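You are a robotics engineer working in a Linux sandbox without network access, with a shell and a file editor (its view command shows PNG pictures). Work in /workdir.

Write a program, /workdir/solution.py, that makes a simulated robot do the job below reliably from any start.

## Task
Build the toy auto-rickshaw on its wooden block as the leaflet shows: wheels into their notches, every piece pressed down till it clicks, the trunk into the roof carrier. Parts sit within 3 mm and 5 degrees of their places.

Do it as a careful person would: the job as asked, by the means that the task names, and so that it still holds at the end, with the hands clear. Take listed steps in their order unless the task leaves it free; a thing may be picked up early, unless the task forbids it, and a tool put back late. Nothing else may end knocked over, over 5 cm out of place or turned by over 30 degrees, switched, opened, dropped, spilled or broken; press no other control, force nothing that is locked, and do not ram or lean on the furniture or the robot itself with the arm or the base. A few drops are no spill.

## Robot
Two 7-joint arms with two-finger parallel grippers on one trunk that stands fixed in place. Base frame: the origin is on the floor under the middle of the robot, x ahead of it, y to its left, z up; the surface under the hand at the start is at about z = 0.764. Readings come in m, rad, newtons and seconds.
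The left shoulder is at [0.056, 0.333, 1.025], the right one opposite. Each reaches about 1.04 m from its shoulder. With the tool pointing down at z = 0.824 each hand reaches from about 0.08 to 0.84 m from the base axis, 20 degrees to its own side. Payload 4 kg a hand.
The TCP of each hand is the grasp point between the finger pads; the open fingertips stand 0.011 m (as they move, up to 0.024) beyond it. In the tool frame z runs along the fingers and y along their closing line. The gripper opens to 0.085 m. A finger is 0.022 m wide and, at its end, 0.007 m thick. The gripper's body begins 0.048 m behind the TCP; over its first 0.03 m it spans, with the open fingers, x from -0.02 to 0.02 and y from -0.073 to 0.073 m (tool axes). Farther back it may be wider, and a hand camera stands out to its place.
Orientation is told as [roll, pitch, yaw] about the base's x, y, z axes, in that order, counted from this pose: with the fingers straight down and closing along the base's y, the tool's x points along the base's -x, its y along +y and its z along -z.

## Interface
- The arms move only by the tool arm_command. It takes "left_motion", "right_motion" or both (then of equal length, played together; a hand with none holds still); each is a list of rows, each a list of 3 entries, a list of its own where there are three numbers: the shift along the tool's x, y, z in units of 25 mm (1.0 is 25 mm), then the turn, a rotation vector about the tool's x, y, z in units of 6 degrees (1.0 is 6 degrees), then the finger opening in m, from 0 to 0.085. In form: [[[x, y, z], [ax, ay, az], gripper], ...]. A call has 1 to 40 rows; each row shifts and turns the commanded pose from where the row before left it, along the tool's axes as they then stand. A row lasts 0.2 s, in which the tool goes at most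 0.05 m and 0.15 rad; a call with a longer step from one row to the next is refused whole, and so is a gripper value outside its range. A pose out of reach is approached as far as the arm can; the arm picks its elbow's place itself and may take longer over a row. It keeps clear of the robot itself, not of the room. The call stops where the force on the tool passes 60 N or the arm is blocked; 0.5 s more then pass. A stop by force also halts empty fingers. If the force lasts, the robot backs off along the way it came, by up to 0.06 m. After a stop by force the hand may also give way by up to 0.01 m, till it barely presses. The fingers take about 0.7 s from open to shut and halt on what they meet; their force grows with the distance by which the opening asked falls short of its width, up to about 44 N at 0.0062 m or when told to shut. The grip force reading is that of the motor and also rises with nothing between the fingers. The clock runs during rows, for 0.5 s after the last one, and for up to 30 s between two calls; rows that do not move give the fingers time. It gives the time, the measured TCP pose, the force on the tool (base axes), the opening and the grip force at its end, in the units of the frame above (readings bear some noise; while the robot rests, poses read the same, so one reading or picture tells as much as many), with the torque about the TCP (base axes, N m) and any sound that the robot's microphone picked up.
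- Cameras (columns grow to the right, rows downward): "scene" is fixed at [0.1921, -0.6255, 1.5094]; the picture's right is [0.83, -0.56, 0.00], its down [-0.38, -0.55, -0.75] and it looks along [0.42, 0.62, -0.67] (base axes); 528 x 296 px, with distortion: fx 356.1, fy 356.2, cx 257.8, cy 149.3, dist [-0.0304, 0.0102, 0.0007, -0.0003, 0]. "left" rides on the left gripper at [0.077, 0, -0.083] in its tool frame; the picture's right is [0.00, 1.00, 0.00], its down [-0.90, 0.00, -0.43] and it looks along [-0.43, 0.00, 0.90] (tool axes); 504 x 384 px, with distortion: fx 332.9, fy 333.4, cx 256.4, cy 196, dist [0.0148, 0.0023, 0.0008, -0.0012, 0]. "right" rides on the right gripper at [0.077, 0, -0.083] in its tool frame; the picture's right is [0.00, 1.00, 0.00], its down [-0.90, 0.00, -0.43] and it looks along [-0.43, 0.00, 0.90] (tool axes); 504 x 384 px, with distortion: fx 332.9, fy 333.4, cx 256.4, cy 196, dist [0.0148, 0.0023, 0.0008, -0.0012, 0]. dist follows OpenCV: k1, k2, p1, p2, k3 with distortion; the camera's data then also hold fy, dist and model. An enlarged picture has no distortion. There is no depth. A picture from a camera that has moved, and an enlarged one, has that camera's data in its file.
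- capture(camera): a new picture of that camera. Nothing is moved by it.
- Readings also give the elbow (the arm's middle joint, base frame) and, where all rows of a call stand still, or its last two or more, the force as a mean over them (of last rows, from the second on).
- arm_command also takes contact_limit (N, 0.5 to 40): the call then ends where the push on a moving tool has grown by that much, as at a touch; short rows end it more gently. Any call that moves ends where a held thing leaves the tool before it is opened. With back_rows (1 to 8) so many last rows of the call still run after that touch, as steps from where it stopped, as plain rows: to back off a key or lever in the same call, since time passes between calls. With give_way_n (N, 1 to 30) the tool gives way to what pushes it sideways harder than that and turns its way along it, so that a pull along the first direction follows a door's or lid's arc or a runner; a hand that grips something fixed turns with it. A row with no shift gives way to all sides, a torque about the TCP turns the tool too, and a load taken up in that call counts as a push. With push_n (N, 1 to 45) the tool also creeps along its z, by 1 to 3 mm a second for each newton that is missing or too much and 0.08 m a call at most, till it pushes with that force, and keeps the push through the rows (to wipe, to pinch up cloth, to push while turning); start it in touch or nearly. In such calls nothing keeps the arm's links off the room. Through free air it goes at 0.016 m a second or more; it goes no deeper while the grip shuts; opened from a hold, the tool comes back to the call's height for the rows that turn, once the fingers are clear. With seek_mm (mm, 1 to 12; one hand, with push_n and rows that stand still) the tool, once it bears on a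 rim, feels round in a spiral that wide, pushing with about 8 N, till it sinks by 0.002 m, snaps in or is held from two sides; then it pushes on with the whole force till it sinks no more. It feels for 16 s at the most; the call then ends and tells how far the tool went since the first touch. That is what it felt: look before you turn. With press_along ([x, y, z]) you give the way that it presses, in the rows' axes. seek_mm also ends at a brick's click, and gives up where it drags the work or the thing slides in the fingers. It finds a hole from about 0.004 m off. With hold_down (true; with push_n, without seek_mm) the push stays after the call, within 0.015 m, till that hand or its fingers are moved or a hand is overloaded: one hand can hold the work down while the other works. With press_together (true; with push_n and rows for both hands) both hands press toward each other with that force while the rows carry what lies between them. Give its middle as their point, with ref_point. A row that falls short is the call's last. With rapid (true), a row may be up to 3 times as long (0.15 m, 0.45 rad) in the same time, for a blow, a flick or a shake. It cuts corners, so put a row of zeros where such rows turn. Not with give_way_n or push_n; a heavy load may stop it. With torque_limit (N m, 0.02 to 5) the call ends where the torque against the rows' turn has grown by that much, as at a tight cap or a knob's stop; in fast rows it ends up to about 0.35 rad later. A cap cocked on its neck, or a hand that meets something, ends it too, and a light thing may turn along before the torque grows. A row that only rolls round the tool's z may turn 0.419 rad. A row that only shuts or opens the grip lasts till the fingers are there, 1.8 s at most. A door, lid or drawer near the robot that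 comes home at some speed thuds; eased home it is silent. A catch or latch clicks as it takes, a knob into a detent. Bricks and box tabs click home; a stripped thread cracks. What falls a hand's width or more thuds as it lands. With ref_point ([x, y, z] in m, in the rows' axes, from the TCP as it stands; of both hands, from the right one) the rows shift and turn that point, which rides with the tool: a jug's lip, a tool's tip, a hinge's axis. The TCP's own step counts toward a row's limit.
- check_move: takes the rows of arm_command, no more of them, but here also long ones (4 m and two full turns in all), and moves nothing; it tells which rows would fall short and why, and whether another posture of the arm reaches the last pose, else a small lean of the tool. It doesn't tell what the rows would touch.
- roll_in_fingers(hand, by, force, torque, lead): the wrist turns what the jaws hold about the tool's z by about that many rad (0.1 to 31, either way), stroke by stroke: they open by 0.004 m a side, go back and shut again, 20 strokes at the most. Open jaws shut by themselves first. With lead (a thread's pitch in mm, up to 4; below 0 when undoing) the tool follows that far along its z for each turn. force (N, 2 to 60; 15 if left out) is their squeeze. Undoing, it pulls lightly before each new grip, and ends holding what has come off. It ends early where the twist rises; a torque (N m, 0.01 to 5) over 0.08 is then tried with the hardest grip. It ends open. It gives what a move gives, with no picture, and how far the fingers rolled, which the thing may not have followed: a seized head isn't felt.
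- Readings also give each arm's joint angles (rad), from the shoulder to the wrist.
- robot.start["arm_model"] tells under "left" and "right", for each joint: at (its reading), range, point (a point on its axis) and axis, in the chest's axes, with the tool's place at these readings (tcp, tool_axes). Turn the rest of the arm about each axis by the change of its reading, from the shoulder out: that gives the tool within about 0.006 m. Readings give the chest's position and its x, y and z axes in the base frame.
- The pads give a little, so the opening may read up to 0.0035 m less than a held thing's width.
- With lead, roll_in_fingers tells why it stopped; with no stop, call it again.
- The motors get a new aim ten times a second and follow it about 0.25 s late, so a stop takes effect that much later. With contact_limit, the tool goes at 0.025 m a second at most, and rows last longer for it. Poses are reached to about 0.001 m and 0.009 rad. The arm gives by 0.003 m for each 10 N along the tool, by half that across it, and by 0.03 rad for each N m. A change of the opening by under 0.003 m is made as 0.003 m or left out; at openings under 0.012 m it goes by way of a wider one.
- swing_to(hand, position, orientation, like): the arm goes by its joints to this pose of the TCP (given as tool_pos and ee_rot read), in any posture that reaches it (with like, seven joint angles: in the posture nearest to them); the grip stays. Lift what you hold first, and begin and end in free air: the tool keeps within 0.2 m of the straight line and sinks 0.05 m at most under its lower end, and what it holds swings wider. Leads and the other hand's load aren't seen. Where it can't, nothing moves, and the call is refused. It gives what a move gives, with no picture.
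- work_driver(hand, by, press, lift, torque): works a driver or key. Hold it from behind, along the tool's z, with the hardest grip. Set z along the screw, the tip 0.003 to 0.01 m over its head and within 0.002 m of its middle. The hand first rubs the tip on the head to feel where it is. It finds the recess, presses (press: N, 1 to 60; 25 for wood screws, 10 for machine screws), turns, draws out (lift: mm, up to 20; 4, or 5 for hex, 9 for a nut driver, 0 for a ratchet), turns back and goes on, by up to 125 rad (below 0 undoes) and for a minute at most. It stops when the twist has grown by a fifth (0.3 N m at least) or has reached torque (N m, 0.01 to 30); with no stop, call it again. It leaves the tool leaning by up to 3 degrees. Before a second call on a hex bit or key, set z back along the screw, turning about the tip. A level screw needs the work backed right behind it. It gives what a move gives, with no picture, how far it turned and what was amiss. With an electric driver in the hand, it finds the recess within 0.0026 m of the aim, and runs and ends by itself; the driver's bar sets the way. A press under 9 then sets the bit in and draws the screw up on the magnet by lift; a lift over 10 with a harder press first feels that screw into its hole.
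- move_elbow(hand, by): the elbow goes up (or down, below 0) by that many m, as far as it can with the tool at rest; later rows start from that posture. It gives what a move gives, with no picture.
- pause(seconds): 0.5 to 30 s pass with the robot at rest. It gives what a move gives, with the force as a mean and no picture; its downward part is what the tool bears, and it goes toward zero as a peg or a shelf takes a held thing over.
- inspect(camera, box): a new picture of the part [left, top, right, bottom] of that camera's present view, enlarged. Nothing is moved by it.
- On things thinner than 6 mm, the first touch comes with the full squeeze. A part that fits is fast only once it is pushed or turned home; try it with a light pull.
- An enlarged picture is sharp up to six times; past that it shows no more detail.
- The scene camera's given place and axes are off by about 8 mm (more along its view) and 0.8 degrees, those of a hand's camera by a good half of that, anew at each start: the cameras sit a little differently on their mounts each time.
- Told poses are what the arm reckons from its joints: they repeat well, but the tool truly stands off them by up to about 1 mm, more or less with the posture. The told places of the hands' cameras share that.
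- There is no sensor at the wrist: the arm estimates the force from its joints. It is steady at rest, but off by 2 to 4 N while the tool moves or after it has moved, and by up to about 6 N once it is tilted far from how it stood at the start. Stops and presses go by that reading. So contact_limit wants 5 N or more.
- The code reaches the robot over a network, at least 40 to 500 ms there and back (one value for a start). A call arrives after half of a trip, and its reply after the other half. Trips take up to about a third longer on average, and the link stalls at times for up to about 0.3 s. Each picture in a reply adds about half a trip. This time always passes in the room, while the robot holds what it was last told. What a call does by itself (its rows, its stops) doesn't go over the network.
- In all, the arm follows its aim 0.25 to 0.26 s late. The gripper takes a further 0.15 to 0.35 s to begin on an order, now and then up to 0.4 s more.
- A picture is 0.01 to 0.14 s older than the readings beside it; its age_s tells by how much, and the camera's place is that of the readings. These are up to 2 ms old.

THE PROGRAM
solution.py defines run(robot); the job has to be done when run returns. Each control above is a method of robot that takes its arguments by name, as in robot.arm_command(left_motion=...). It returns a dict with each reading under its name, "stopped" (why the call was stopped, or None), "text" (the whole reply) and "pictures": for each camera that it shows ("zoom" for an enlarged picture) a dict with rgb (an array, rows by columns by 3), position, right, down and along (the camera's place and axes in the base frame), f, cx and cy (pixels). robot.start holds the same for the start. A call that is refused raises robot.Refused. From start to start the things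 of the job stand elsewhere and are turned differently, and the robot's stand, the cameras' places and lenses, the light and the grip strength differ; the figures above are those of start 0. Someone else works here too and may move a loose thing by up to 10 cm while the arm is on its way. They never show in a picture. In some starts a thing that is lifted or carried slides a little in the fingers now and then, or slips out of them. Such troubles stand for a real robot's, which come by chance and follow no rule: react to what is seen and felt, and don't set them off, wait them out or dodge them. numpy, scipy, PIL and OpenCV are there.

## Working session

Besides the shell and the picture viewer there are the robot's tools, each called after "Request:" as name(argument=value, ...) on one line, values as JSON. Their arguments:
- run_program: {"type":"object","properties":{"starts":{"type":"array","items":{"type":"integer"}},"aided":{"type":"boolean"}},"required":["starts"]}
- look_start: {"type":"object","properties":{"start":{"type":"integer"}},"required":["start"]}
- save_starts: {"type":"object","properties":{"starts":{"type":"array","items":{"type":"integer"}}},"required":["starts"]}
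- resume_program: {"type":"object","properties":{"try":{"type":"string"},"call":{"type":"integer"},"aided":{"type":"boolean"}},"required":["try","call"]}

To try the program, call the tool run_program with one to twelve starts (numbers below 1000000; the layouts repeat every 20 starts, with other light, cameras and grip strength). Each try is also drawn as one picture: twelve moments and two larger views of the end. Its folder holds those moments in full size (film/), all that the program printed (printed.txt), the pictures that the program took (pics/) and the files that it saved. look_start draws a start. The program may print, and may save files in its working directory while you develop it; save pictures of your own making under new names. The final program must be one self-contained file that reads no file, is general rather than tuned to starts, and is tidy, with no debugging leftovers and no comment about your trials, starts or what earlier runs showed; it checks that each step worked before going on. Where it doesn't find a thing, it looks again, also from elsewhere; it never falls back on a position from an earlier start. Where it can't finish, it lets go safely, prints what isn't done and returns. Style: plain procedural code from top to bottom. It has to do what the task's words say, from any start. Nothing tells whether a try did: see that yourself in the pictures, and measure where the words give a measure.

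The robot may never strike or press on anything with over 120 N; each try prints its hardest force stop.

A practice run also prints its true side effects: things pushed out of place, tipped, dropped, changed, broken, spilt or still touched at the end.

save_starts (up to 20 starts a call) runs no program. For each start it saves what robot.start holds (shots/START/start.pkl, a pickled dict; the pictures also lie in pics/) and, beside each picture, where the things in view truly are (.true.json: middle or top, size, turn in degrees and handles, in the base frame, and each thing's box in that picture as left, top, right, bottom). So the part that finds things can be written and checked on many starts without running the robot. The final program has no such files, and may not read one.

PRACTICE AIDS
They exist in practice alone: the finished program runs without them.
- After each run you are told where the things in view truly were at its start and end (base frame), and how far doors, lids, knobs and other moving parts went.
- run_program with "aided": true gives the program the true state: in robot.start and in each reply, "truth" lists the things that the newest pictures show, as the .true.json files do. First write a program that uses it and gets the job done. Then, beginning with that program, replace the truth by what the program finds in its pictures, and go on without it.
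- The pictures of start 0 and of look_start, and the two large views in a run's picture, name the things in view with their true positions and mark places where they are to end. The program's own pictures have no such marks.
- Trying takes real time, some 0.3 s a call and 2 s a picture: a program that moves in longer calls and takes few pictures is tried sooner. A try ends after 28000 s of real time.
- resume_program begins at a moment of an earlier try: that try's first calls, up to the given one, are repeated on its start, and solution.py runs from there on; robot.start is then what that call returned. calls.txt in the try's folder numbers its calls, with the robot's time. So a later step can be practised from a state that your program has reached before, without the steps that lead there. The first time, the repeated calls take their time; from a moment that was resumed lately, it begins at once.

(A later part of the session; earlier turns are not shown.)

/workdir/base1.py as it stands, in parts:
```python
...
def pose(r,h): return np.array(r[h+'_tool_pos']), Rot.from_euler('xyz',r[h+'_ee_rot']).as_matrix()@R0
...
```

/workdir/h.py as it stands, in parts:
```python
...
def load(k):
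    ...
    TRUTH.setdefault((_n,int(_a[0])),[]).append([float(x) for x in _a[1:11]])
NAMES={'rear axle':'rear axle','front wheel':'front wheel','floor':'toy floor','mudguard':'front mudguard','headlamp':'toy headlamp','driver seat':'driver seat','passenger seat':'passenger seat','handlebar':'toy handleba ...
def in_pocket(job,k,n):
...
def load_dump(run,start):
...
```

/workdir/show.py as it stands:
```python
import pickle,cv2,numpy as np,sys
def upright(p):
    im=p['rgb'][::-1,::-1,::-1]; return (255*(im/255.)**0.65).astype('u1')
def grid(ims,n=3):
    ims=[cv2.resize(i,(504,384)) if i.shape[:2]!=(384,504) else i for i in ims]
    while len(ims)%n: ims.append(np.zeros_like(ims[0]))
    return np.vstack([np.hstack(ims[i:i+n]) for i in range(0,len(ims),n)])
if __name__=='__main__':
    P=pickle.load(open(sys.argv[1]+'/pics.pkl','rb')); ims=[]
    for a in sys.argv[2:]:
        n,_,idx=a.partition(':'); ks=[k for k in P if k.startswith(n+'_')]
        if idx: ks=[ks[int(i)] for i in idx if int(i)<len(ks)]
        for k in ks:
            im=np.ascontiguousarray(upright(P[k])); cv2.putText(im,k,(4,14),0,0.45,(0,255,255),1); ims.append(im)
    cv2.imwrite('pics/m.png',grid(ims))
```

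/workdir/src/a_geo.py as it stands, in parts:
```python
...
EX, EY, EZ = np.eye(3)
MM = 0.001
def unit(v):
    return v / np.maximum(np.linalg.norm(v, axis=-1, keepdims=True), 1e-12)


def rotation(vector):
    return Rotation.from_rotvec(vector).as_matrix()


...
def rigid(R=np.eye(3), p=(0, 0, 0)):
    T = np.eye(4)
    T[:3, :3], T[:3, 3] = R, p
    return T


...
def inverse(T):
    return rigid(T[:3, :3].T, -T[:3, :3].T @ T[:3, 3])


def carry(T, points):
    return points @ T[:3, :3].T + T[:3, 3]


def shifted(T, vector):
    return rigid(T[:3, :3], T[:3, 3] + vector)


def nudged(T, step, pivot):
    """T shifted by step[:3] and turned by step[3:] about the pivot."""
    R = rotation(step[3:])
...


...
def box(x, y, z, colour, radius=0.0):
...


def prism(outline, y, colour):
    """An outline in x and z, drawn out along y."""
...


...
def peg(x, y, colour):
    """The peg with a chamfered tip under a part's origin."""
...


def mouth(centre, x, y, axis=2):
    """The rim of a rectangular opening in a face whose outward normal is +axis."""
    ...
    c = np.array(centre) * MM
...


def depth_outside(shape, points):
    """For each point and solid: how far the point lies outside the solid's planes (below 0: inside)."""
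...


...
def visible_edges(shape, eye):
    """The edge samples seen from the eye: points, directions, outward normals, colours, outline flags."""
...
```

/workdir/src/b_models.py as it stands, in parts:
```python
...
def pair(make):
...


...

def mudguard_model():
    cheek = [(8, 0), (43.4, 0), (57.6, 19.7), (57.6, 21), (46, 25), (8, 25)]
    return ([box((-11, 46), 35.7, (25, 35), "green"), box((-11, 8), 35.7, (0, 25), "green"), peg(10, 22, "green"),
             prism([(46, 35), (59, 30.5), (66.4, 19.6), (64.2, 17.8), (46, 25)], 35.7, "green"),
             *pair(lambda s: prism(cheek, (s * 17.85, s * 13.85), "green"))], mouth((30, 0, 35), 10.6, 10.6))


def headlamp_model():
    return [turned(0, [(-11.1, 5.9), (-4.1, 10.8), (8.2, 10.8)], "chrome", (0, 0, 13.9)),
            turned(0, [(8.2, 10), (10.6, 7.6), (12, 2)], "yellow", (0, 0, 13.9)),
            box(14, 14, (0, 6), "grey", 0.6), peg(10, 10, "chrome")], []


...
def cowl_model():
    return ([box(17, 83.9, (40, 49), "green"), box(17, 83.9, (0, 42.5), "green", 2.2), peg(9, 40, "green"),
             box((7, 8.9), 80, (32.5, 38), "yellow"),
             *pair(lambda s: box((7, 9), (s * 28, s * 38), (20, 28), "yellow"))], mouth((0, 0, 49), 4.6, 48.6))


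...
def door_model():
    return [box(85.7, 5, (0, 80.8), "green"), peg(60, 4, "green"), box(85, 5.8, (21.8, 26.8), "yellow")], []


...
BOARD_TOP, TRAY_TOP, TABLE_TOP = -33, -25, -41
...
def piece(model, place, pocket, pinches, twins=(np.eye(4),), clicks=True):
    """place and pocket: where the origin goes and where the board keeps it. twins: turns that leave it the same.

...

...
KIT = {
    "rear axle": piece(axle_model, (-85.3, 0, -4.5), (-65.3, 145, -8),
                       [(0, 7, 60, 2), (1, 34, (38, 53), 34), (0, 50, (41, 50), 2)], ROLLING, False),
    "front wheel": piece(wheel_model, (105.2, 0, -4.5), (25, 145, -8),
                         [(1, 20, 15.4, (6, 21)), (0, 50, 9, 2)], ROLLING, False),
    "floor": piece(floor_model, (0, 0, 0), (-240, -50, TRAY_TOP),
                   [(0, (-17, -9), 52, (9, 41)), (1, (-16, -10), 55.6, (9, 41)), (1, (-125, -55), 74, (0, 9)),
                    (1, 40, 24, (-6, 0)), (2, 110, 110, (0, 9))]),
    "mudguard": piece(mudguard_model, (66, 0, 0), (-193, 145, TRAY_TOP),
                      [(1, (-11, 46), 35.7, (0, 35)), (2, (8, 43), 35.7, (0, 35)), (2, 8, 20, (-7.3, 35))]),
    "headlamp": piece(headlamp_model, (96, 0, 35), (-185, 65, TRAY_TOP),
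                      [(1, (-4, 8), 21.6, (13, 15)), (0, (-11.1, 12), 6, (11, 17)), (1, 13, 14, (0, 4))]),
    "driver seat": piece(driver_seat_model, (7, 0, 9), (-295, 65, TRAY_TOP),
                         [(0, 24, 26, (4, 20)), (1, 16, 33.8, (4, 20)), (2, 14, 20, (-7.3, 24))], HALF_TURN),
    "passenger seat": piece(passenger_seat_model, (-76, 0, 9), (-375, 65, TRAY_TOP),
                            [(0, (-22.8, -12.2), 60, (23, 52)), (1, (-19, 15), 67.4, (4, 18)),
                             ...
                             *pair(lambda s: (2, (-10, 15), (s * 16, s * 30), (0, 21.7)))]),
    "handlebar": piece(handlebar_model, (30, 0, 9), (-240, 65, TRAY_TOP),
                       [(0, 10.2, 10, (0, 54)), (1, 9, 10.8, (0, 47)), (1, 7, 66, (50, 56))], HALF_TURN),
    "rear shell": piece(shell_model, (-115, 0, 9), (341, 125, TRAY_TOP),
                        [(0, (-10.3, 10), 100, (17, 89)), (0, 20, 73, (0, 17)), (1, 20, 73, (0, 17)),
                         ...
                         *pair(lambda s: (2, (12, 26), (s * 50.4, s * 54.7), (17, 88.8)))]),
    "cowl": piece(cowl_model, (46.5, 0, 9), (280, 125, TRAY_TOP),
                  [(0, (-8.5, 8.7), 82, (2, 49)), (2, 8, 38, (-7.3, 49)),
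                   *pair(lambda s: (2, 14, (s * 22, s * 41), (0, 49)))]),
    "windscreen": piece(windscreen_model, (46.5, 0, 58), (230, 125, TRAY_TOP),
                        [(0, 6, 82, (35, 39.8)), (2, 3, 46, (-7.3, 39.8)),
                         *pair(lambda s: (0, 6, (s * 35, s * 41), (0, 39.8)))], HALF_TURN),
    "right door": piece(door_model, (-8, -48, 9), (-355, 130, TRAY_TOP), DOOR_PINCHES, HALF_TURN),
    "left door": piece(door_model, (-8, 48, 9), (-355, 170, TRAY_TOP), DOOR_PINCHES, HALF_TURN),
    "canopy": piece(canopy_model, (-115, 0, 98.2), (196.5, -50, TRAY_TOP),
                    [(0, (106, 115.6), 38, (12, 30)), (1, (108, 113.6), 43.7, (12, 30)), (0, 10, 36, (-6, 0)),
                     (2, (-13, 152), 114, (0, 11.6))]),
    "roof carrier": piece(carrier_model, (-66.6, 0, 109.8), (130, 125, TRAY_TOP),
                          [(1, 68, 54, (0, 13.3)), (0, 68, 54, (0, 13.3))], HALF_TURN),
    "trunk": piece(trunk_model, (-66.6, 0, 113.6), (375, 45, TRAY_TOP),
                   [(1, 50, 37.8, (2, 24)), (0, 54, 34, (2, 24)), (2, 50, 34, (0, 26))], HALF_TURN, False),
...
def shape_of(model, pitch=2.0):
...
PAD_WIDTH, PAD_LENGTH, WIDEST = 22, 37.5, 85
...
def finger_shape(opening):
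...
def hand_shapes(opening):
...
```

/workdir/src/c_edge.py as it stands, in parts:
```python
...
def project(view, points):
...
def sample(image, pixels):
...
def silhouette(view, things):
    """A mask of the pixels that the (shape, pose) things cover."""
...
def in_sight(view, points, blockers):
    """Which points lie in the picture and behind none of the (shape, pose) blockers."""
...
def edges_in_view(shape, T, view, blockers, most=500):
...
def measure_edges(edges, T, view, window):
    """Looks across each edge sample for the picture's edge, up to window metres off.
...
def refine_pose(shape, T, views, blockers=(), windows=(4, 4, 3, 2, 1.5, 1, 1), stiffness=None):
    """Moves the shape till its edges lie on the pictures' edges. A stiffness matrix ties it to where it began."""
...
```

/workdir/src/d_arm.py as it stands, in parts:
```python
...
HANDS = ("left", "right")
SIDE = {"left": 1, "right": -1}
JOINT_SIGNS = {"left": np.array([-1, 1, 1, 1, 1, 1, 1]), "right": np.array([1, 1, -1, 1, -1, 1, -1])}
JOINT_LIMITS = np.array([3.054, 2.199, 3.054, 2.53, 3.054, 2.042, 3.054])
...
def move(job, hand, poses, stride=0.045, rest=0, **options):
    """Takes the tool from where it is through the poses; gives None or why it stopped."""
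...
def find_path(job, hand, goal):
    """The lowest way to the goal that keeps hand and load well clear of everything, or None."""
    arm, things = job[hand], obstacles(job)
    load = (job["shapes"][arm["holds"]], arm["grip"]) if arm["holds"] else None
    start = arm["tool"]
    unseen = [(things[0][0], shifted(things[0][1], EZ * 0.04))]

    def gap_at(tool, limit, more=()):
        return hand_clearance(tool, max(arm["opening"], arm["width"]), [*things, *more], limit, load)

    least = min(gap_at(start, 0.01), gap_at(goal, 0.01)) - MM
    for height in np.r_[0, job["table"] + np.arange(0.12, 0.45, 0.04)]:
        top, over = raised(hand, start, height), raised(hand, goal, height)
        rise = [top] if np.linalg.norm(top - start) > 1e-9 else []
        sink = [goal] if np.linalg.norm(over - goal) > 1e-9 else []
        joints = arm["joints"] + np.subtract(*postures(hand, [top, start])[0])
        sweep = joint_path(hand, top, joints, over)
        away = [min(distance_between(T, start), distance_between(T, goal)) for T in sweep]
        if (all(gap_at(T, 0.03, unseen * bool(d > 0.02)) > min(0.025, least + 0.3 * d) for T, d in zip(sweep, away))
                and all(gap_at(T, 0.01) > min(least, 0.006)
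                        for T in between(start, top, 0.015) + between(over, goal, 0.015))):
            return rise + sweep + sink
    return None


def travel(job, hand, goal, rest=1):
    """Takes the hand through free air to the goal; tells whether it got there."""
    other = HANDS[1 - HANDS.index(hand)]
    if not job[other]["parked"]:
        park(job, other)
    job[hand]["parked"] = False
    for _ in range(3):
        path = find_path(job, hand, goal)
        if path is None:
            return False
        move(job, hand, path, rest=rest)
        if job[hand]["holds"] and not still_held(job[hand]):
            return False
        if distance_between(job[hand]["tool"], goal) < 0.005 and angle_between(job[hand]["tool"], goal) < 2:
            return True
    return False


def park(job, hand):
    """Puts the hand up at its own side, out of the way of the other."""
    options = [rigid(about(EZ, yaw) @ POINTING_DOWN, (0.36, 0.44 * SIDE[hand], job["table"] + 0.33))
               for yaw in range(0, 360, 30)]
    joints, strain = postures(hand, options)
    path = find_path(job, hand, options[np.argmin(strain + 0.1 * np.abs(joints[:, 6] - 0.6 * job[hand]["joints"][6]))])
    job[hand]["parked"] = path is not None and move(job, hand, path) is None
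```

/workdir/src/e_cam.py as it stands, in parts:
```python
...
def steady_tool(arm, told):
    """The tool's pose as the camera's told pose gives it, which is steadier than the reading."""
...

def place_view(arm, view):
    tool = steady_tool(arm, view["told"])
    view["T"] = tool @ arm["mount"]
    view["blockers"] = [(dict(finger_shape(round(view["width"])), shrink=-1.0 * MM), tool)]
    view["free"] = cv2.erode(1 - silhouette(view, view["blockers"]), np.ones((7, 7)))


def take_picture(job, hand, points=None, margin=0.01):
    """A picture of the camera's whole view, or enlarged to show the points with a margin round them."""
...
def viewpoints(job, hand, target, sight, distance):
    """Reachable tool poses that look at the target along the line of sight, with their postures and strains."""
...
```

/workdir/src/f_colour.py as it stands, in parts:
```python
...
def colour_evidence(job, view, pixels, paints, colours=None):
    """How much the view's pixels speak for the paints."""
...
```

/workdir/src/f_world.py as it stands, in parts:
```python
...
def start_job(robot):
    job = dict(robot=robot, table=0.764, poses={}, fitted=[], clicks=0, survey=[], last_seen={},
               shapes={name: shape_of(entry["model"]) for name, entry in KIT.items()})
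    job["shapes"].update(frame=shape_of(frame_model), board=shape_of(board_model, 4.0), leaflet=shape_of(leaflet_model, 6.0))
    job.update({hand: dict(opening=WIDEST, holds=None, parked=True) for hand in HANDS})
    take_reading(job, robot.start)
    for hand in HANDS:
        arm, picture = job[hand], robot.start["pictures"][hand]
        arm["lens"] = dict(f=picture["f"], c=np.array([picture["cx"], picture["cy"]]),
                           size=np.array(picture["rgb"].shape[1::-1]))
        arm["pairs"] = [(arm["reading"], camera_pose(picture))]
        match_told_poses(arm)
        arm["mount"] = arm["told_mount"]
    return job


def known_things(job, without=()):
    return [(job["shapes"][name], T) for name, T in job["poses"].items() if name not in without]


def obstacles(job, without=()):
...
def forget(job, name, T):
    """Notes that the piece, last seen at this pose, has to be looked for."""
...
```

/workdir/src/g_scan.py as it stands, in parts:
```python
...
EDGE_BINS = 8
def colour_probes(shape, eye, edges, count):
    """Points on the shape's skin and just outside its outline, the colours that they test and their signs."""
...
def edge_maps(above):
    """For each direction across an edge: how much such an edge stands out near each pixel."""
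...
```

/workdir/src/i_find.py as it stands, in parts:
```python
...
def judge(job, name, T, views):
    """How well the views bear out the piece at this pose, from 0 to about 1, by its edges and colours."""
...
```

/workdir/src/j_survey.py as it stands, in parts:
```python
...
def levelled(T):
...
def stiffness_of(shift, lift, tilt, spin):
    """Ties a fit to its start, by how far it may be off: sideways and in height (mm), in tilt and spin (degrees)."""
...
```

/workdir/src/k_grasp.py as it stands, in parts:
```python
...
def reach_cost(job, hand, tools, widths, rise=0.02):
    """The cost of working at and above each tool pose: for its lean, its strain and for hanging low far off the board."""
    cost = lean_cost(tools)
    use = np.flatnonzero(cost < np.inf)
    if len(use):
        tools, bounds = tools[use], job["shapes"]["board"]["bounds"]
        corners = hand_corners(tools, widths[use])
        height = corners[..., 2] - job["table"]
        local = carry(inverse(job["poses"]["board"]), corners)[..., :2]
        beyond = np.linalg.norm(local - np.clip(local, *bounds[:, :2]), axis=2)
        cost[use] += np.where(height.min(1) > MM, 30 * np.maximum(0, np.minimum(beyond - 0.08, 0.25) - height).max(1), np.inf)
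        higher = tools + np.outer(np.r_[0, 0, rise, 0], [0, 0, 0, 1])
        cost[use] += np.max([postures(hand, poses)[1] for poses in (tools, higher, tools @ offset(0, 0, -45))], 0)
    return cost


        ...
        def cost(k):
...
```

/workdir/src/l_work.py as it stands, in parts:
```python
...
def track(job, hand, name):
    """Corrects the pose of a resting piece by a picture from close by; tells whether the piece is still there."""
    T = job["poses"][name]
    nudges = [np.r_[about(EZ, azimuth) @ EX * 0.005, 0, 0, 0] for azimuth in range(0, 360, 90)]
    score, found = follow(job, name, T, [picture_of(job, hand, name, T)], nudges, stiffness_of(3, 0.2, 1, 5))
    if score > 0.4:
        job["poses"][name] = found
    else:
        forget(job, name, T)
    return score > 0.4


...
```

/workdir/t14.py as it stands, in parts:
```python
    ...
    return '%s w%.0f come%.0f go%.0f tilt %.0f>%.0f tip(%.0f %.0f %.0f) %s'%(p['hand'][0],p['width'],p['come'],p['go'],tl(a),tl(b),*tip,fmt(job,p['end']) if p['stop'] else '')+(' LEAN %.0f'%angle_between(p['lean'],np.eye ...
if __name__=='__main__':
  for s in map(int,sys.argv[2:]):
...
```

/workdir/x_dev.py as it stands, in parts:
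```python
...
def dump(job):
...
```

View /workdir/pics/t.png

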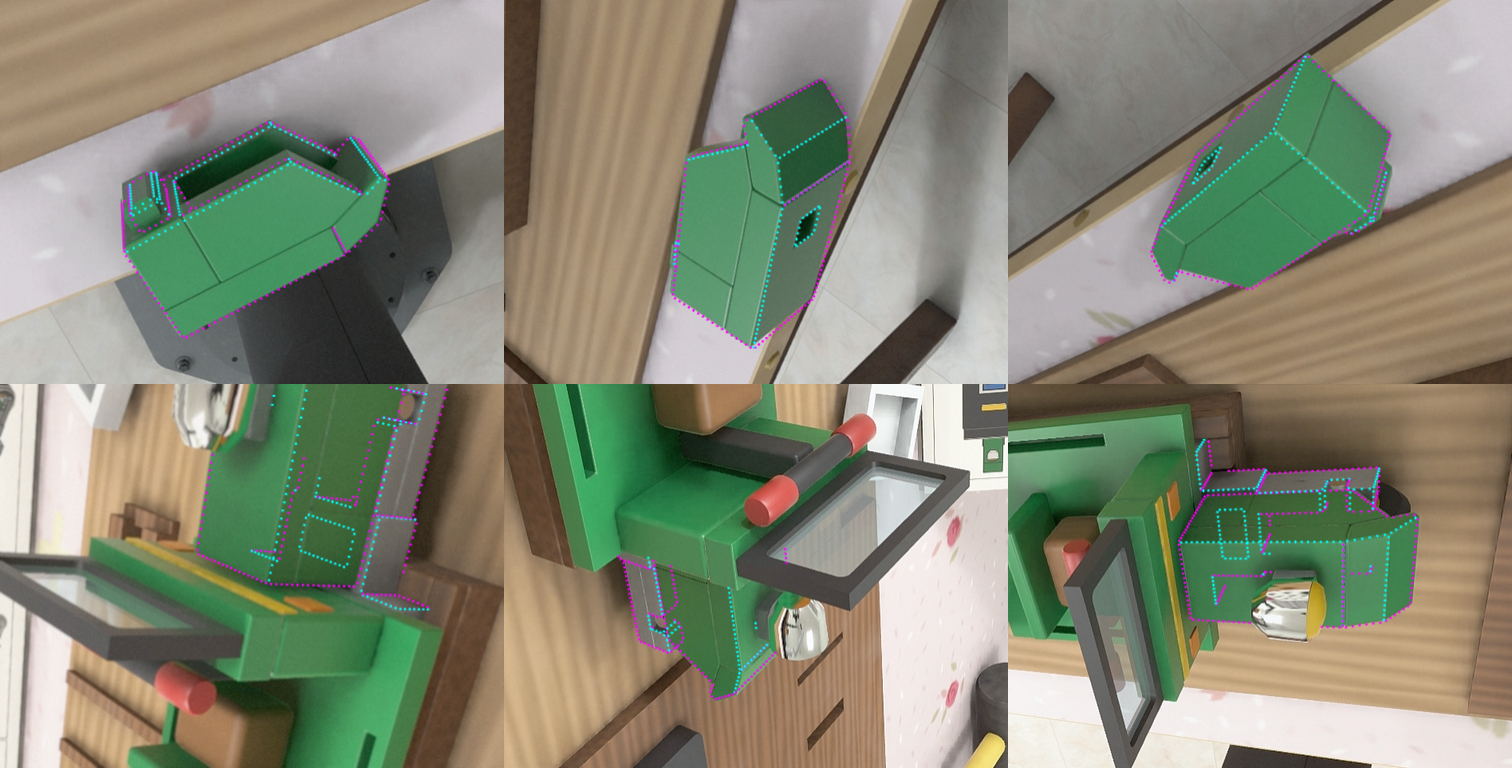

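```bash
cd /workdir; head -12 runs/015_start40/log.txt | cut -c1-150; python - <<'E'
import pickle
D=pickle.load(open('/workdir/runs/015_start40/dump.pkl','rb')); print(D.keys(), D['pics'][0].keys(), len(D['pics']))
E
ls runs | tr '\n' ' '
```

```text
   8  find_frame  -> True 
  28  frame_pictures  right -> [v1 v2 v3 v4 v5] 
  31  leaflet_picture  right -> [v6] 
  42  survey  right -> [v7 v8 v9 v10] 
  64  frame_pictures  left -> [v11 v12 v13 v14 v15] 
  67  leaflet_picture  left -> [v16] 
  78  survey  left -> [v17 v18 v19 v20] 
  78   solve_mounts  [[right <50.9 -9.1 169.2|179.9 -15.7 169.9> arr(60, 3) arr(60, 3)] [right <108.7 -15.6 138.9|-143.9 -12.7 100.3> arr(60, 3) arr(6
  78   solve_mounts  [[right <50.9 -9.1 169.2|179.9 -15.7 169.9> arr(60, 3) arr(60, 3)] [right <108.7 -15.6 138.9|-143.9 -12.7 100.3> arr(60, 3) arr(6
  78   solve_mounts  [[right <50.9 -9.1 169.2|179.9 -15.7 169.9> arr(60, 3) arr(60, 3)] [right <108.7 -15.6 138.9|-143.9 -12.7 100.3> arr(60, 3) arr(6
  78   solve_mounts  [[right <50.9 -9.1 169.2|179.9 -15.7 169.9> arr(60, 3) arr(60, 3)] [right <108.7 -15.6 138.9|-143.9 -12.7 100.3> arr(60, 3) arr(6
  78  calibrate  [v1 v2 v3 v4 v5 v11 v12 v13] [v7 v8 v9 v10 v17 v18 v19 v20] -> True (2s)
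dict_keys(['pics', 'poses', 'table', 'survey', 'left', 'right']) dict_keys(['jpg', 'f', 'c', 'told', 'hand', 'width', 'poses', 'holds', 'grip', 'clock']) 39
002_start1 003_start0 004_start0 005_start13 006_start13 007_start13 008_start13 009_start13 010_start13 010_start33 011_start0 011_start1 011_start8 012_start0 012_start1 013_start22 013_start23 013_start24 013_start25 013_start26 013_start27 013_start28 013_start29 013_start30 014_start31 014_start32 014_start34 014_start35 014_start36 014_start37 014_start38 014_start39 014_start53 015_start40 015_start41 015_start42 015_start43 015_start44 015_start45 015_start46 015_start48 015_start49 015_start50 015_start51 015_start54 016_start60 016_start62 016_start67 016_start73 017_start60 018_start60 
```

```bash
cd /workdir; grep -h " study" runs/015_start40/log.txt | cut -c1-150 | head -3; cat > t19.py <<'E'
from h import *
import re
def group_shift(job,name,T,views,acc):
    model=KIT[name]['model']; solids,rims=model(); sh=shape_of(model); bl=known_things(job,[name])
    for v in views:
        U=refine_pose(sh,T,[v],bl,(1.5,1,1,.7),stiffness_of(1,.3,.2,.5)*3)
        e=edges_in_view(sh,U,v,bl,3000)
        if len(e['p'])<30: continue
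        pts,nrm,gap,st,sc=measure_edges(e,U,v,2.5*MM); nrm=nrm@U[:3,:3]
        d=np.abs(depth_outside(sh,e['p'])); own=d.argmin(1)
        for i,(a,b,*_) in enumerate(rims):
            dd=np.linalg.norm(np.cross(e['p']-a,unit(b-a)),axis=1); own[(dd<.05*MM)&((e['p']-a)@(b-a)>0)&((e['p']-b)@(a-b)>0)]=100+i//4
        for i in np.unique(own):
            m=own==i; acc.setdefault((name,i),[]).append((nrm[m],gap[m],st[m],e['out'][m]))
def report(acc):
  for (name,i),L in sorted(acc.items()):
    n,g,s,o=map(np.concatenate,zip(*L)); x=np.zeros(4); J=np.c_[n,(n*o).sum(1)]
    for tol in (1.5,1,.7,.5,.4): w=s*tol**2/(tol**2+(g/MM-J@x)**2)**2; H=J.T@(J*w[:,None])+np.eye(4)*3; x=np.linalg.solve(H,J.T@(g/MM*w))
    so=KIT[name]['model']()[0]
    if np.abs(x).max()>.45 and len(g)>40: print('%-15s %3d'%(name,i),np.round([so[i]['corners'].min(0)/MM,so[i]['corners'].max(0)/MM]).T.astype(int).tolist() if i<100 else 'rim',len(g),'shift,grow',np.round(x,1))
if __name__=='__main__':
  acc={}
  for r in sorted(glob.glob('runs/015_start*')):
    s=int(r.split('start')[1]); job,V=load_dump('015',s)
    zoom=[i for i in range(21,job['npics']) if V[i]['f']>450]
    for name,T in list(job['poses'].items()):
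        if name in KIT and name not in('rear axle','front wheel'):
            c=carry(T,job['shapes'][name]['middle']); vs=[V[i] for i in zoom if np.linalg.norm(project(V[i],c)[0]-V[i]['size']/2)<60]
            if len(vs)>1: group_shift(job,name,T,vs,acc)
  report(acc)
E
python t19.py
```

```text
 101  study  front wheel [0.626, -0.064, 0.798] -> True (2s)
 123  study  mudguard [0.401, 0.128, 0.781] -> True (2s)
 141  study  driver seat [0.76, 0.436, 0.783] -> True (2s)
canopy            3 [[109, 113], [-19, 19], [11, 30]] 199 shift,grow [ 0.7 -0.   0.2  0.8]
cowl              4 [[7, 9], [-38, -28], [20, 28]] 192 shift,grow [ 0.   0.5 -1.5  0.3]
cowl              5 [[7, 9], [28, 38], [20, 28]] 192 shift,grow [-0.1 -0.4 -1.8  0.6]
left door         2 [[-42, 42], [-3, 3], [22, 27]] 279 shift,grow [ 0.2 -0.2 -1.3 -0.2]
mudguard          2 [[-5, 5], [-11, 11], [-7, 0]] 113 shift,grow [-0.7  0.2 -0.   0. ]
```

```bash
cd /workdir; python - <<'E'
s=open('src/b_models.py').read()
old=s[s.index("def mudguard_model"):s.index("def headlamp_model")]
new='''def mudguard_model():
    cheek = [(9.5, 0), (44.9, 0), (59.1, 19.7), (59.1, 21), (47.5, 25), (9.5, 25)]
    return ([box((-9.5, 47.5), 35.7, (25, 35), "green"), box((-9.5, 9.5), 35.7, (0, 25), "green"), peg(10, 22, "green"),
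             prism([(47.5, 35), (60.5, 30.5), (67.9, 19.6), (65.7, 17.8), (47.5, 25)], 35.7, "green"),
             *pair(lambda s: prism(cheek, (s * 17.85, s * 13.85), "green"))], mouth((31.3, 0, 35), 10.6, 10.6))


'''
s=s.replace(old,new)
s=s.replace('''(66, 0, 0), (-193, 145, TRAY_TOP),
                      [(1, (-11, 46), 35.7, (0, 35)), (2, (8, 43), 35.7, (0, 35))''','''(66, 0, 0.2), (-194.5, 145, TRAY_TOP),
                      [(1, (-9.5, 47), 35.7, (0, 35)), (2, (10, 44), 35.7, (0, 35))''')
s=s.replace("(96, 0, 35), (-185","(97.3, 0, 35.4), (-185").replace("(7, 0, 9), (-295","(7, 0, 10), (-295").replace("(-76, 0, 9), (-375","(-76, 0, 9.4), (-375").replace("(30, 0, 9), (-240","(30, 0, 9.4), (-240")
s=s.replace("piece(floor_model, (0, 0, 0)","piece(floor_model, (0, 0, 0.2)").replace("(-115, 0, 9), (341","(-115, 0, 9.2), (341").replace("(46.5, 0, 9), (280","(46.5, 0, 9.2), (280").replace("(46.5, 0, 58), (230","(46.5, 0, 58.4), (230")
s=s.replace("(-8, -48, 9), (-355","(-8, -48, 9.3), (-355").replace("(-8, 48, 9), (-355","(-8, 48, 9.3), (-355").replace("(-115, 0, 98.2)","(-115, 0, 98.5)").replace("(-66.6, 0, 109.8)","(-66.6, 0, 110.2)").replace("(-66.6, 0, 113.6)","(-66.6, 0, 114)")
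s=s.replace("(s * 28, s * 38), (20, 28)","(s * 28, s * 38), (18.3, 26.3)").replace("5.8, (21.8, 26.8)","5.8, (20.5, 25.5)").replace("(-85.3, 0, -4.5)","(-85.3, 0, -4.8)").replace("(105.2, 0, -4.5)","(105.2, 0, -4.8)")
open('src/b_models.py','w').write(s)
E
cat > t20.py <<'E'
from h import *
job,V=load_dump('018',60)
for x0,y0 in ((.49,-.145),(.49,.055),(.59,-.145),(.59,.055)):
  for hand in HANDS:
    c=np.array([x0,y0,.85])
    for eye in ((.30,.36,1.08),(.26,.36,1.04),(.32,.42,1.10),(.26,.42,1.02)):
        e=np.array(eye)*[1,SIDE[hand],1]; s=c-e
        t,j,st=viewpoints(job,hand,c,s,np.linalg.norm(s))
        if len(st): k=st.argmin(); print(x0,y0,hand[0],eye,'d%.2f'%np.linalg.norm(s),unit(s),'n',len(st),'st%.2f'%st[k],j[k],t[k][:3,3])
        else: print(x0,y0,hand[0],eye,'none')
E
python t20.py
```

```text
0.49 -0.145 l (0.3, 0.36, 1.08) d0.59 [ 0.32 -0.86 -0.39] n 4 st0.41 [-0.59  0.11  0.    2.06 -0.84  1.49 -1.43] [0.36 0.26 1.08]
0.49 -0.145 l (0.26, 0.36, 1.04) d0.59 [ 0.39 -0.86 -0.32] n 1 st1.18 [-0.77  0.03 -0.    2.3  -0.87  1.43 -0.99] [0.32 0.26 1.05]
0.49 -0.145 l (0.32, 0.42, 1.1) d0.64 [ 0.27 -0.88 -0.39] n 5 st0.40 [-0.73  0.08  0.    1.97 -0.77  1.59 -0.98] [0.36 0.3  1.11]
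0.49 -0.145 l (0.26, 0.42, 1.02) none
0.49 -0.145 r (0.3, 0.36, 1.08) d0.37 [ 0.52  0.58 -0.63] n 7 st0.25 [-0.57  0.05  0.    2.07 -0.74  1.24 -2.02] [ 0.39 -0.31  1.04]
0.49 -0.145 r (0.26, 0.36, 1.04) d0.37 [ 0.63  0.58 -0.52] n 4 st0.98 [-0.83  0.12 -0.    2.28 -0.88  1.25 -1.84] [ 0.36 -0.32  1.01]
0.49 -0.145 r (0.32, 0.42, 1.1) d0.41 [ 0.42  0.67 -0.61] n 8 st0.22 [-0.63  0.11  0.    1.89 -0.65  1.41 -1.74] [ 0.39 -0.35  1.07]
0.49 -0.145 r (0.26, 0.42, 1.02) d0.40 [ 0.58  0.69 -0.43] n 3 st0.61 [-0.96  0.28  0.    2.17 -0.81  1.37 -1.55] [ 0.35 -0.36  1.  ]
0.49 0.055 l (0.3, 0.36, 1.08) d0.43 [ 0.45 -0.71 -0.54] n 6 st0.30 [-0.55  0.07 -0.    2.05 -0.79  1.32 -1.76] [0.39 0.28 1.06]
0.49 0.055 l (0.26, 0.36, 1.04) d0.43 [ 0.54 -0.71 -0.45] n 3 st0.84 [-0.75  0.14  0.    2.24 -0.89  1.32 -1.62] [0.36 0.29 1.03]
0.49 0.055 l (0.32, 0.42, 1.1) d0.47 [ 0.36 -0.77 -0.53] n 7 st0.26 [-0.64  0.02  0.    1.97 -0.72  1.43 -1.25] [0.38 0.31 1.09]
0.49 0.055 l (0.26, 0.42, 1.02) d0.46 [ 0.5  -0.79 -0.37] n 2 st0.79 [-0.92  0.17 -0.    2.23 -0.82  1.39 -1.08] [0.34 0.33 1.03]
0.49 0.055 r (0.3, 0.36, 1.08) d0.51 [ 0.37  0.81 -0.45] n 5 st0.36 [-0.61  0.08  0.    2.07 -0.8   1.43 -1.51] [ 0.36 -0.27  1.07]
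0.49 0.055 r (0.26, 0.36, 1.04) d0.51 [ 0.45  0.81 -0.37] n 2 st0.87 [-0.78  0.14 -0.    2.24 -0.84  1.41 -1.39] [ 0.33 -0.28  1.04]
0.49 0.055 r (0.32, 0.42, 1.1) d0.56 [ 0.3   0.84 -0.44] n 6 st0.32 [-0.74  0.06 -0.    1.97 -0.74  1.53 -1.03] [ 0.36 -0.32  1.1 ]
0.49 0.055 r (0.26, 0.42, 1.02) d0.55 [ 0.41  0.86 -0.31] n 2 st0.82 [-0.97  0.19  0.    2.22 -0.77  1.47 -0.86] [ 0.32 -0.33  1.03]
0.59 -0.145 l (0.3, 0.36, 1.08) d0.63 [ 0.46 -0.81 -0.37] n 4 st0.47 [-0.66  0.15  0.    2.08 -0.91  1.46 -1.61] [0.39 0.28 1.08]
0.59 -0.145 l (0.26, 0.36, 1.04) none
0.59 -0.145 l (0.32, 0.42, 1.1) d0.67 [ 0.4  -0.84 -0.37] n 4 st0.40 [-0.75  0.1  -0.    1.96 -0.83  1.55 -1.22] [0.38 0.32 1.11]
0.59 -0.145 l (0.26, 0.42, 1.02) none
0.59 -0.145 r (0.3, 0.36, 1.08) d0.43 [ 0.68  0.5  -0.54] n 6 st0.55 [-0.79  0.11 -0.    2.17 -0.93  1.26 -2.17] [ 0.4  -0.34  1.04]
0.59 -0.145 r (0.26, 0.36, 1.04) d0.44 [ 0.75  0.49 -0.43] n 1 st1.56 [-0.95  0.08 -0.    2.37 -1.    1.23 -1.72] [ 0.36 -0.33  1.02]
0.59 -0.145 r (0.32, 0.42, 1.1) d0.46 [ 0.59  0.6  -0.54] n 7 st0.27 [-0.73  0.07 -0.    1.96 -0.77  1.33 -1.77] [ 0.41 -0.36  1.08]
0.59 -0.145 r (0.26, 0.42, 1.02) d0.46 [ 0.71  0.6  -0.37] n 1 st1.26 [-1.05  0.1  -0.    2.32 -0.93  1.27 -1.16] [ 0.35 -0.37  1.02]
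0.59 0.055 l (0.3, 0.36, 1.08) d0.48 [ 0.6  -0.64 -0.48] n 4 st0.44 [-0.63  0.01  0.    2.13 -0.91  1.25 -1.74] [0.4  0.29 1.07]
0.59 0.055 l (0.26, 0.36, 1.04) d0.49 [ 0.68 -0.63 -0.39] n 2 st1.29 [-0.85  0.08 -0.    2.32 -0.99  1.28 -1.53] [0.37 0.31 1.04]
0.59 0.055 l (0.32, 0.42, 1.1) d0.52 [ 0.52 -0.7  -0.48] n 6 st0.32 [-0.71  0.08 -0.    1.95 -0.81  1.4  -1.56] [0.41 0.34 1.09]
0.59 0.055 l (0.26, 0.42, 1.02) d0.52 [ 0.63 -0.7  -0.33] n 1 st1.24 [-1.01  0.1  -0.    2.31 -0.92  1.34 -0.97] [0.35 0.34 1.03]
0.59 0.055 r (0.3, 0.36, 1.08) d0.56 [ 0.52  0.75 -0.41] n 4 st0.46 [-0.7   0.12  0.    2.1  -0.89  1.41 -1.71] [ 0.38 -0.29  1.07]
0.59 0.055 r (0.26, 0.36, 1.04) d0.56 [ 0.59  0.74 -0.34] n 1 st1.31 [-0.87  0.06  0.    2.33 -0.92  1.36 -1.28] [ 0.34 -0.29  1.04]
0.59 0.055 r (0.32, 0.42, 1.1) d0.60 [ 0.45  0.79 -0.42] n 5 st0.35 [-0.77  0.09 -0.    1.97 -0.81  1.5  -1.3 ] [ 0.38 -0.33  1.1 ]
0.59 0.055 r (0.26, 0.42, 1.02) none
```

```bash
cd /workdir; cp -r src src_016; python - <<'E'
import re
def sub(f,old,new,cnt=1):
    s=open(f).read(); assert old in s,(f,old); open(f,'w').write(s.replace(old,new,cnt))
# --- world
sub('src/f_world.py','''def known_things(job, without=()):
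    return [(job["shapes"][name], T) for name, T in job["poses"].items() if name not in without]
''','''def fast_pieces(job):
    return tuple(name for name in job["fitted"] if KIT[name]["clicks"])


def known_things(job, without=()):
    """The (shape, pose) of all that is known to stand about; "vehicle" names the frame with what is fast on it."""
    without = [*without, "frame", *fast_pieces(job)] if "vehicle" in without else without
    return [(job["shapes"][name], T) for name, T in job["poses"].items() if name not in without]


def hand_things(job, hand):
    """The hand where it stands and the piece in it."""
    arm = job[hand]
    load = [(job["shapes"][arm["holds"]], arm["tool"] @ arm["grip"])] if arm["holds"] else []
    return [(shape, arm["tool"]) for shape in hand_shapes(arm["width"])] + load
''')
open('src/f_world.py','a').write('''

def shift_board(job, frame):
    """Notes a new pose of the frame. The board is loose, and all that stands on it has gone along."""
    change, board = frame @ inverse(job["poses"]["frame"]), inverse(job["poses"]["board"])
    low, high = job["shapes"]["board"]["bounds"][:, :2]
    for name, T in job["poses"].items():
        place = (board @ T)[:2, 3]
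        if (low < place).all() and (place < high).all():
            job["poses"][name] = change @ T
''')
sub('src/f_world.py','''    job.update({hand: dict(opening=WIDEST, holds=None, parked=True) for hand in HANDS})''','''    job["shapes"]["vehicle"] = job["shapes"]["frame"]
    job.update({hand: dict(opening=WIDEST, holds=None, stays=True) for hand in HANDS})''')
# --- arm
sub('src/d_arm.py','''SIDE = {"left": 1, "right": -1}
''','''SIDE, OTHER = {"left": 1, "right": -1}, {"left": "right", "right": "left"}
''')
sub('src/d_arm.py','''    arm, things = job[hand], obstacles(job)
    load =''','''    arm, things = job[hand], obstacles(job) + hand_things(job, OTHER[hand])
    load =''')
sub('src/d_arm.py','''    other = HANDS[1 - HANDS.index(hand)]
    if not job[other]["parked"]:
        park(job, other)
    job[hand]["parked"] = False
''','''    if not job[OTHER[hand]]["stays"]:
        park(job, OTHER[hand])
    job[hand]["stays"] = False
''')
s=open('src/d_arm.py').read(); s=s[:s.index('def park(')]+'''def lookout(job, hand):
    return np.array([0.34, 0.43 * SIDE[hand], job["table"] + 0.31])


def park(job, hand):
    """Puts the hand up at its own side, out of the other's way, where its camera has the vehicle in view."""
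    target = job["poses"]["frame"][:3, 3] + EZ * 0.05 if "frame" in job["poses"] else np.array([0.55, 0, 0.85])
    sight = target - lookout(job, hand)
    tools, _, strain = viewpoints(job, hand, target, sight, np.linalg.norm(sight))
    path = find_path(job, hand, tools[strain.argmin()]) if len(tools) else None
    job[hand]["stays"] = path is not None and move(job, hand, path, rest=1) is None
'''
open('src/d_arm.py','w').write(s)
# --- cam
sub('src/e_cam.py','''def place_view(arm, view):
    tool = steady_tool(arm, view["told"])
    view["T"] = tool @ arm["mount"]
    view["blockers"] = [(dict(finger_shape(round(view["width"])), shrink=-1.0 * MM), tool)]
''','''def place_view(arm, view, others=()):
    """Gives the view its camera's pose and what is in its way: its own fingers and other (shape, pose) things."""
    tool = steady_tool(arm, view["told"])
    view["T"] = tool @ arm["mount"]
    view["blockers"] = [(dict(shape, shrink=-MM), T) for shape, T in [(finger_shape(round(view["width"])), tool), *others]]
''')
sub('src/e_cam.py','''    place_view(arm, view)
    return view''','''    place_view(arm, view, hand_things(job, OTHER[hand])[:2])
    return view''')
sub('src/k_grasp.py','''        higher = tools''','''        cost[use] += np.where(np.linalg.norm(corners - lookout(job, OTHER[hand]), axis=2).min(1) > 0.22,
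                              4 * np.maximum(0, -SIDE[hand] * tools[:, 1, 3] - 0.1), np.inf)
        higher = tools''')
sub('src/k_grasp.py','''"""The cost of working at and above each tool pose: for its lean, its strain and for hanging low far off the board."""''','''"""The cost of working at and above each tool pose: for lean, strain, hanging low off the board and crossing over."""''')
E
cat > src/l_sight.py <<'E'
# ---------------------------------------------------------------- following the work by sight

def step_grid(first, second, axis, reach, pitch=1.2 * MM, count=10):
    """Small steps along two directions and about an axis, as rows of shift and turn."""
    k = np.array(list(itertools.product(range(-count, count + 1), repeat=3)))
    return np.c_[k[:, :2] @ np.array([first, second]) * pitch, k[:, 2:] * axis * min(1.25 * pitch / reach, 35 * pitch)]


def likeliest_step(job, name, T, views, steps, pivot, pitch):
    """The pose, of those that the steps about the pivot lead to, whose edges and colours the views bear out best."""
    shape, blockers = job["shapes"][name], known_things(job, [name])
    turns = rotation(steps[:, 3:]).swapaxes(1, 2)
    merit = -0.002 * np.linalg.norm(steps * np.repeat([1, shape["reach"]], 3), axis=1) / pitch

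    def pixels_of(view, points):
        return project(view, (carry(T, points) - pivot) @ turns + (pivot + steps[:, None, :3]))[0]

    for view in views:
        edges = edges_in_view(shape, T, view, blockers, 140)
        if len(edges["p"]) < 10:
            continue
        scale = min(1, project(view, pivot)[1] / view["f"] / (0.6 * pitch))
        image, valid = (cv2.resize(view[key], None, None, scale, scale, cv2.INTER_AREA) for key in ("image", "free"))
        maps = edge_maps(dict(image=image, valid=valid))
        pixels = pixels_of(view, edges["p"])
        dx, dy = (pixels_of(view, edges["p"] + edges["along"] * MM) - pixels).T
        x, y = np.clip(np.round((pixels + 0.5) * scale - 0.5), 0, np.array(maps.shape[:0:-1]) - 1).astype(int).T
        layers = np.round(np.arctan2(dx, -dy) / np.pi * EDGE_BINS).astype(int) % EDGE_BINS
        merit += np.average(maps[layers, y, x], 0, np.where(edges["soft"], 0.15, 1.0))
        eye = carry(inverse(T), view["T"][:3, 3])
        probes, paints, signs = colour_probes(shape, eye, visible_edges(shape, eye), 50)
        seen = in_sight(view, carry(T, probes), blockers)
        if seen.any():
            pixels = pixels_of(view, probes[seen])
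            merit += 0.5 * (colour_evidence(job, view, pixels, paints[seen]) * sample(view["free"], pixels)) @ signs[seen] / len(signs)
    return nudged(T, steps[merit.argmax()], pivot)


def follow(job, name, T, views, freedom, pivot, stiffness, pitch=1.2 * MM, count=10):
    """Fits a thing that may have slid along two directions and turned about an axis; gives the score and the pose."""
    shape, blockers = job["shapes"][name], known_things(job, [name])
    steps = step_grid(*freedom, shape["reach"], pitch, count)
    results = []
    for start, handicap in ((T, 0), (likeliest_step(job, name, T, views, steps, pivot, pitch), 0.01)):
        U = refine_pose(shape, start, views, blockers, (2.5 * pitch / MM, 2, 1.5, 1, 1, 0.7), stiffness)
        results.append((judge(job, name, U, views) - handicap, U))
    return max(results, key=lambda result: result[0])


def picture_of(job, hand, name, T):
    return take_picture(job, hand, carry(T, job["shapes"][name]["hull"]), 0.016)


def track(job, hand, name):
    """Corrects the pose of a resting piece by a picture from close by; tells whether the piece is still there."""
    T = job["poses"][name]
    score, found = follow(job, name, T, [picture_of(job, hand, name, T)], np.eye(3), carry(T, job["shapes"][name]["middle"]),
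                          stiffness_of(3, 0.2, 1, 5))
    if score > 0.4:
        job["poses"][name] = found
    else:
        forget(job, name, T)
    return score > 0.4


def see_vehicle(job, hand, view, stiffness):
    """The vehicle's pose as the view shows it past the working hand, or None."""
    T = job["poses"]["frame"]
    view = dict(view, blockers=view["blockers"] + [(dict(shape, shrink=-2 * MM), U) for shape, U in hand_things(job, hand)[2:]])
    view["free"] = cv2.erode(1 - silhouette(view, view["blockers"]), np.ones((5, 5)))
    score, found = follow(job, "vehicle", T, [view], np.eye(3), T[:3, 3], stiffness, count=6)
    return rigid(T[:3, :3], found[:3, 3]) if score > 0.3 and view["hand"] != hand else found if score > 0.3 else None


def both_views(job, hand, name, pose_of):
    """Pictures of a piece from the working hand and from the other, which watches from its lookout.

    The vehicle is set to where the working hand's camera finds it, and the other camera is shifted to agree with that:
    so the small errors of both arms drop out. pose_of gives the piece's expected pose once that is done."""
    frame = job["poses"]["frame"]
    own = see_vehicle(job, hand, picture_of(job, hand, "vehicle", frame), stiffness_of(2, 0.02, 0.01, 0.3))
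    if own is not None:
        shift_board(job, levelled(shifted(own, EZ * (frame[2, 3] - own[2, 3]))))
    frame, views = job["poses"]["frame"], [picture_of(job, hand, name, pose_of())]
    other = see_vehicle(job, hand, picture_of(job, OTHER[hand], "vehicle", frame), stiffness_of(1, 1, 0.01, 0.05))
    if other is not None:
        view = picture_of(job, OTHER[hand], name, pose_of())
        views.append(dict(view, T=shifted(view["T"], frame[:3, 3] - other[:3, 3])))
    return views


def check_grip(job, hand):
    """Sees how the piece sits in the fingers, where it may have slid and turned; tells whether it could be made out."""
    arm = job[hand]
    views = both_views(job, hand, arm["holds"], lambda: arm["tool"] @ arm["grip"])
    R, T = np.kron(np.eye(2), arm["tool"][:3, :3]), arm["tool"] @ arm["grip"]
    stiffness = R @ np.diag(8 / np.r_[np.array([1, 1, 1]) * MM, np.radians([0.7, 1.5, 0.7])] ** 2) @ R.T
    freedom = arm["tool"][:3, [0, 2, 1]].T
    score, found = follow(job, arm["holds"], T, views, freedom, arm["tool"][:3, 3], stiffness)
    if score < 0.4:
        score, found = max((score, found), follow(job, arm["holds"], T, views, freedom, arm["tool"][:3, 3], stiffness, 3 * MM, 12),
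                           key=lambda result: result[0])
    if score > 0.33:
        arm["grip"] = inverse(arm["tool"]) @ found
    return score > 0.33


def inspect_piece(job, hand, name, home):
    """The pose of a piece that was let go at its place in the vehicle, or None if it can't be made out there."""
    views = both_views(job, hand, name, lambda: job["poses"]["frame"] @ home)
    T = job["poses"]["frame"] @ home
    score, found = follow(job, name, shifted(T, EZ * 2 * MM), views, T[:3, [0, 2, 1]].T, T[:3, 3], stiffness_of(2, 3, 3, 3), count=6)
    return found if score > 0.3 else None
E
git init -q 2>/dev/null; echo
```

```text
(no output)
```

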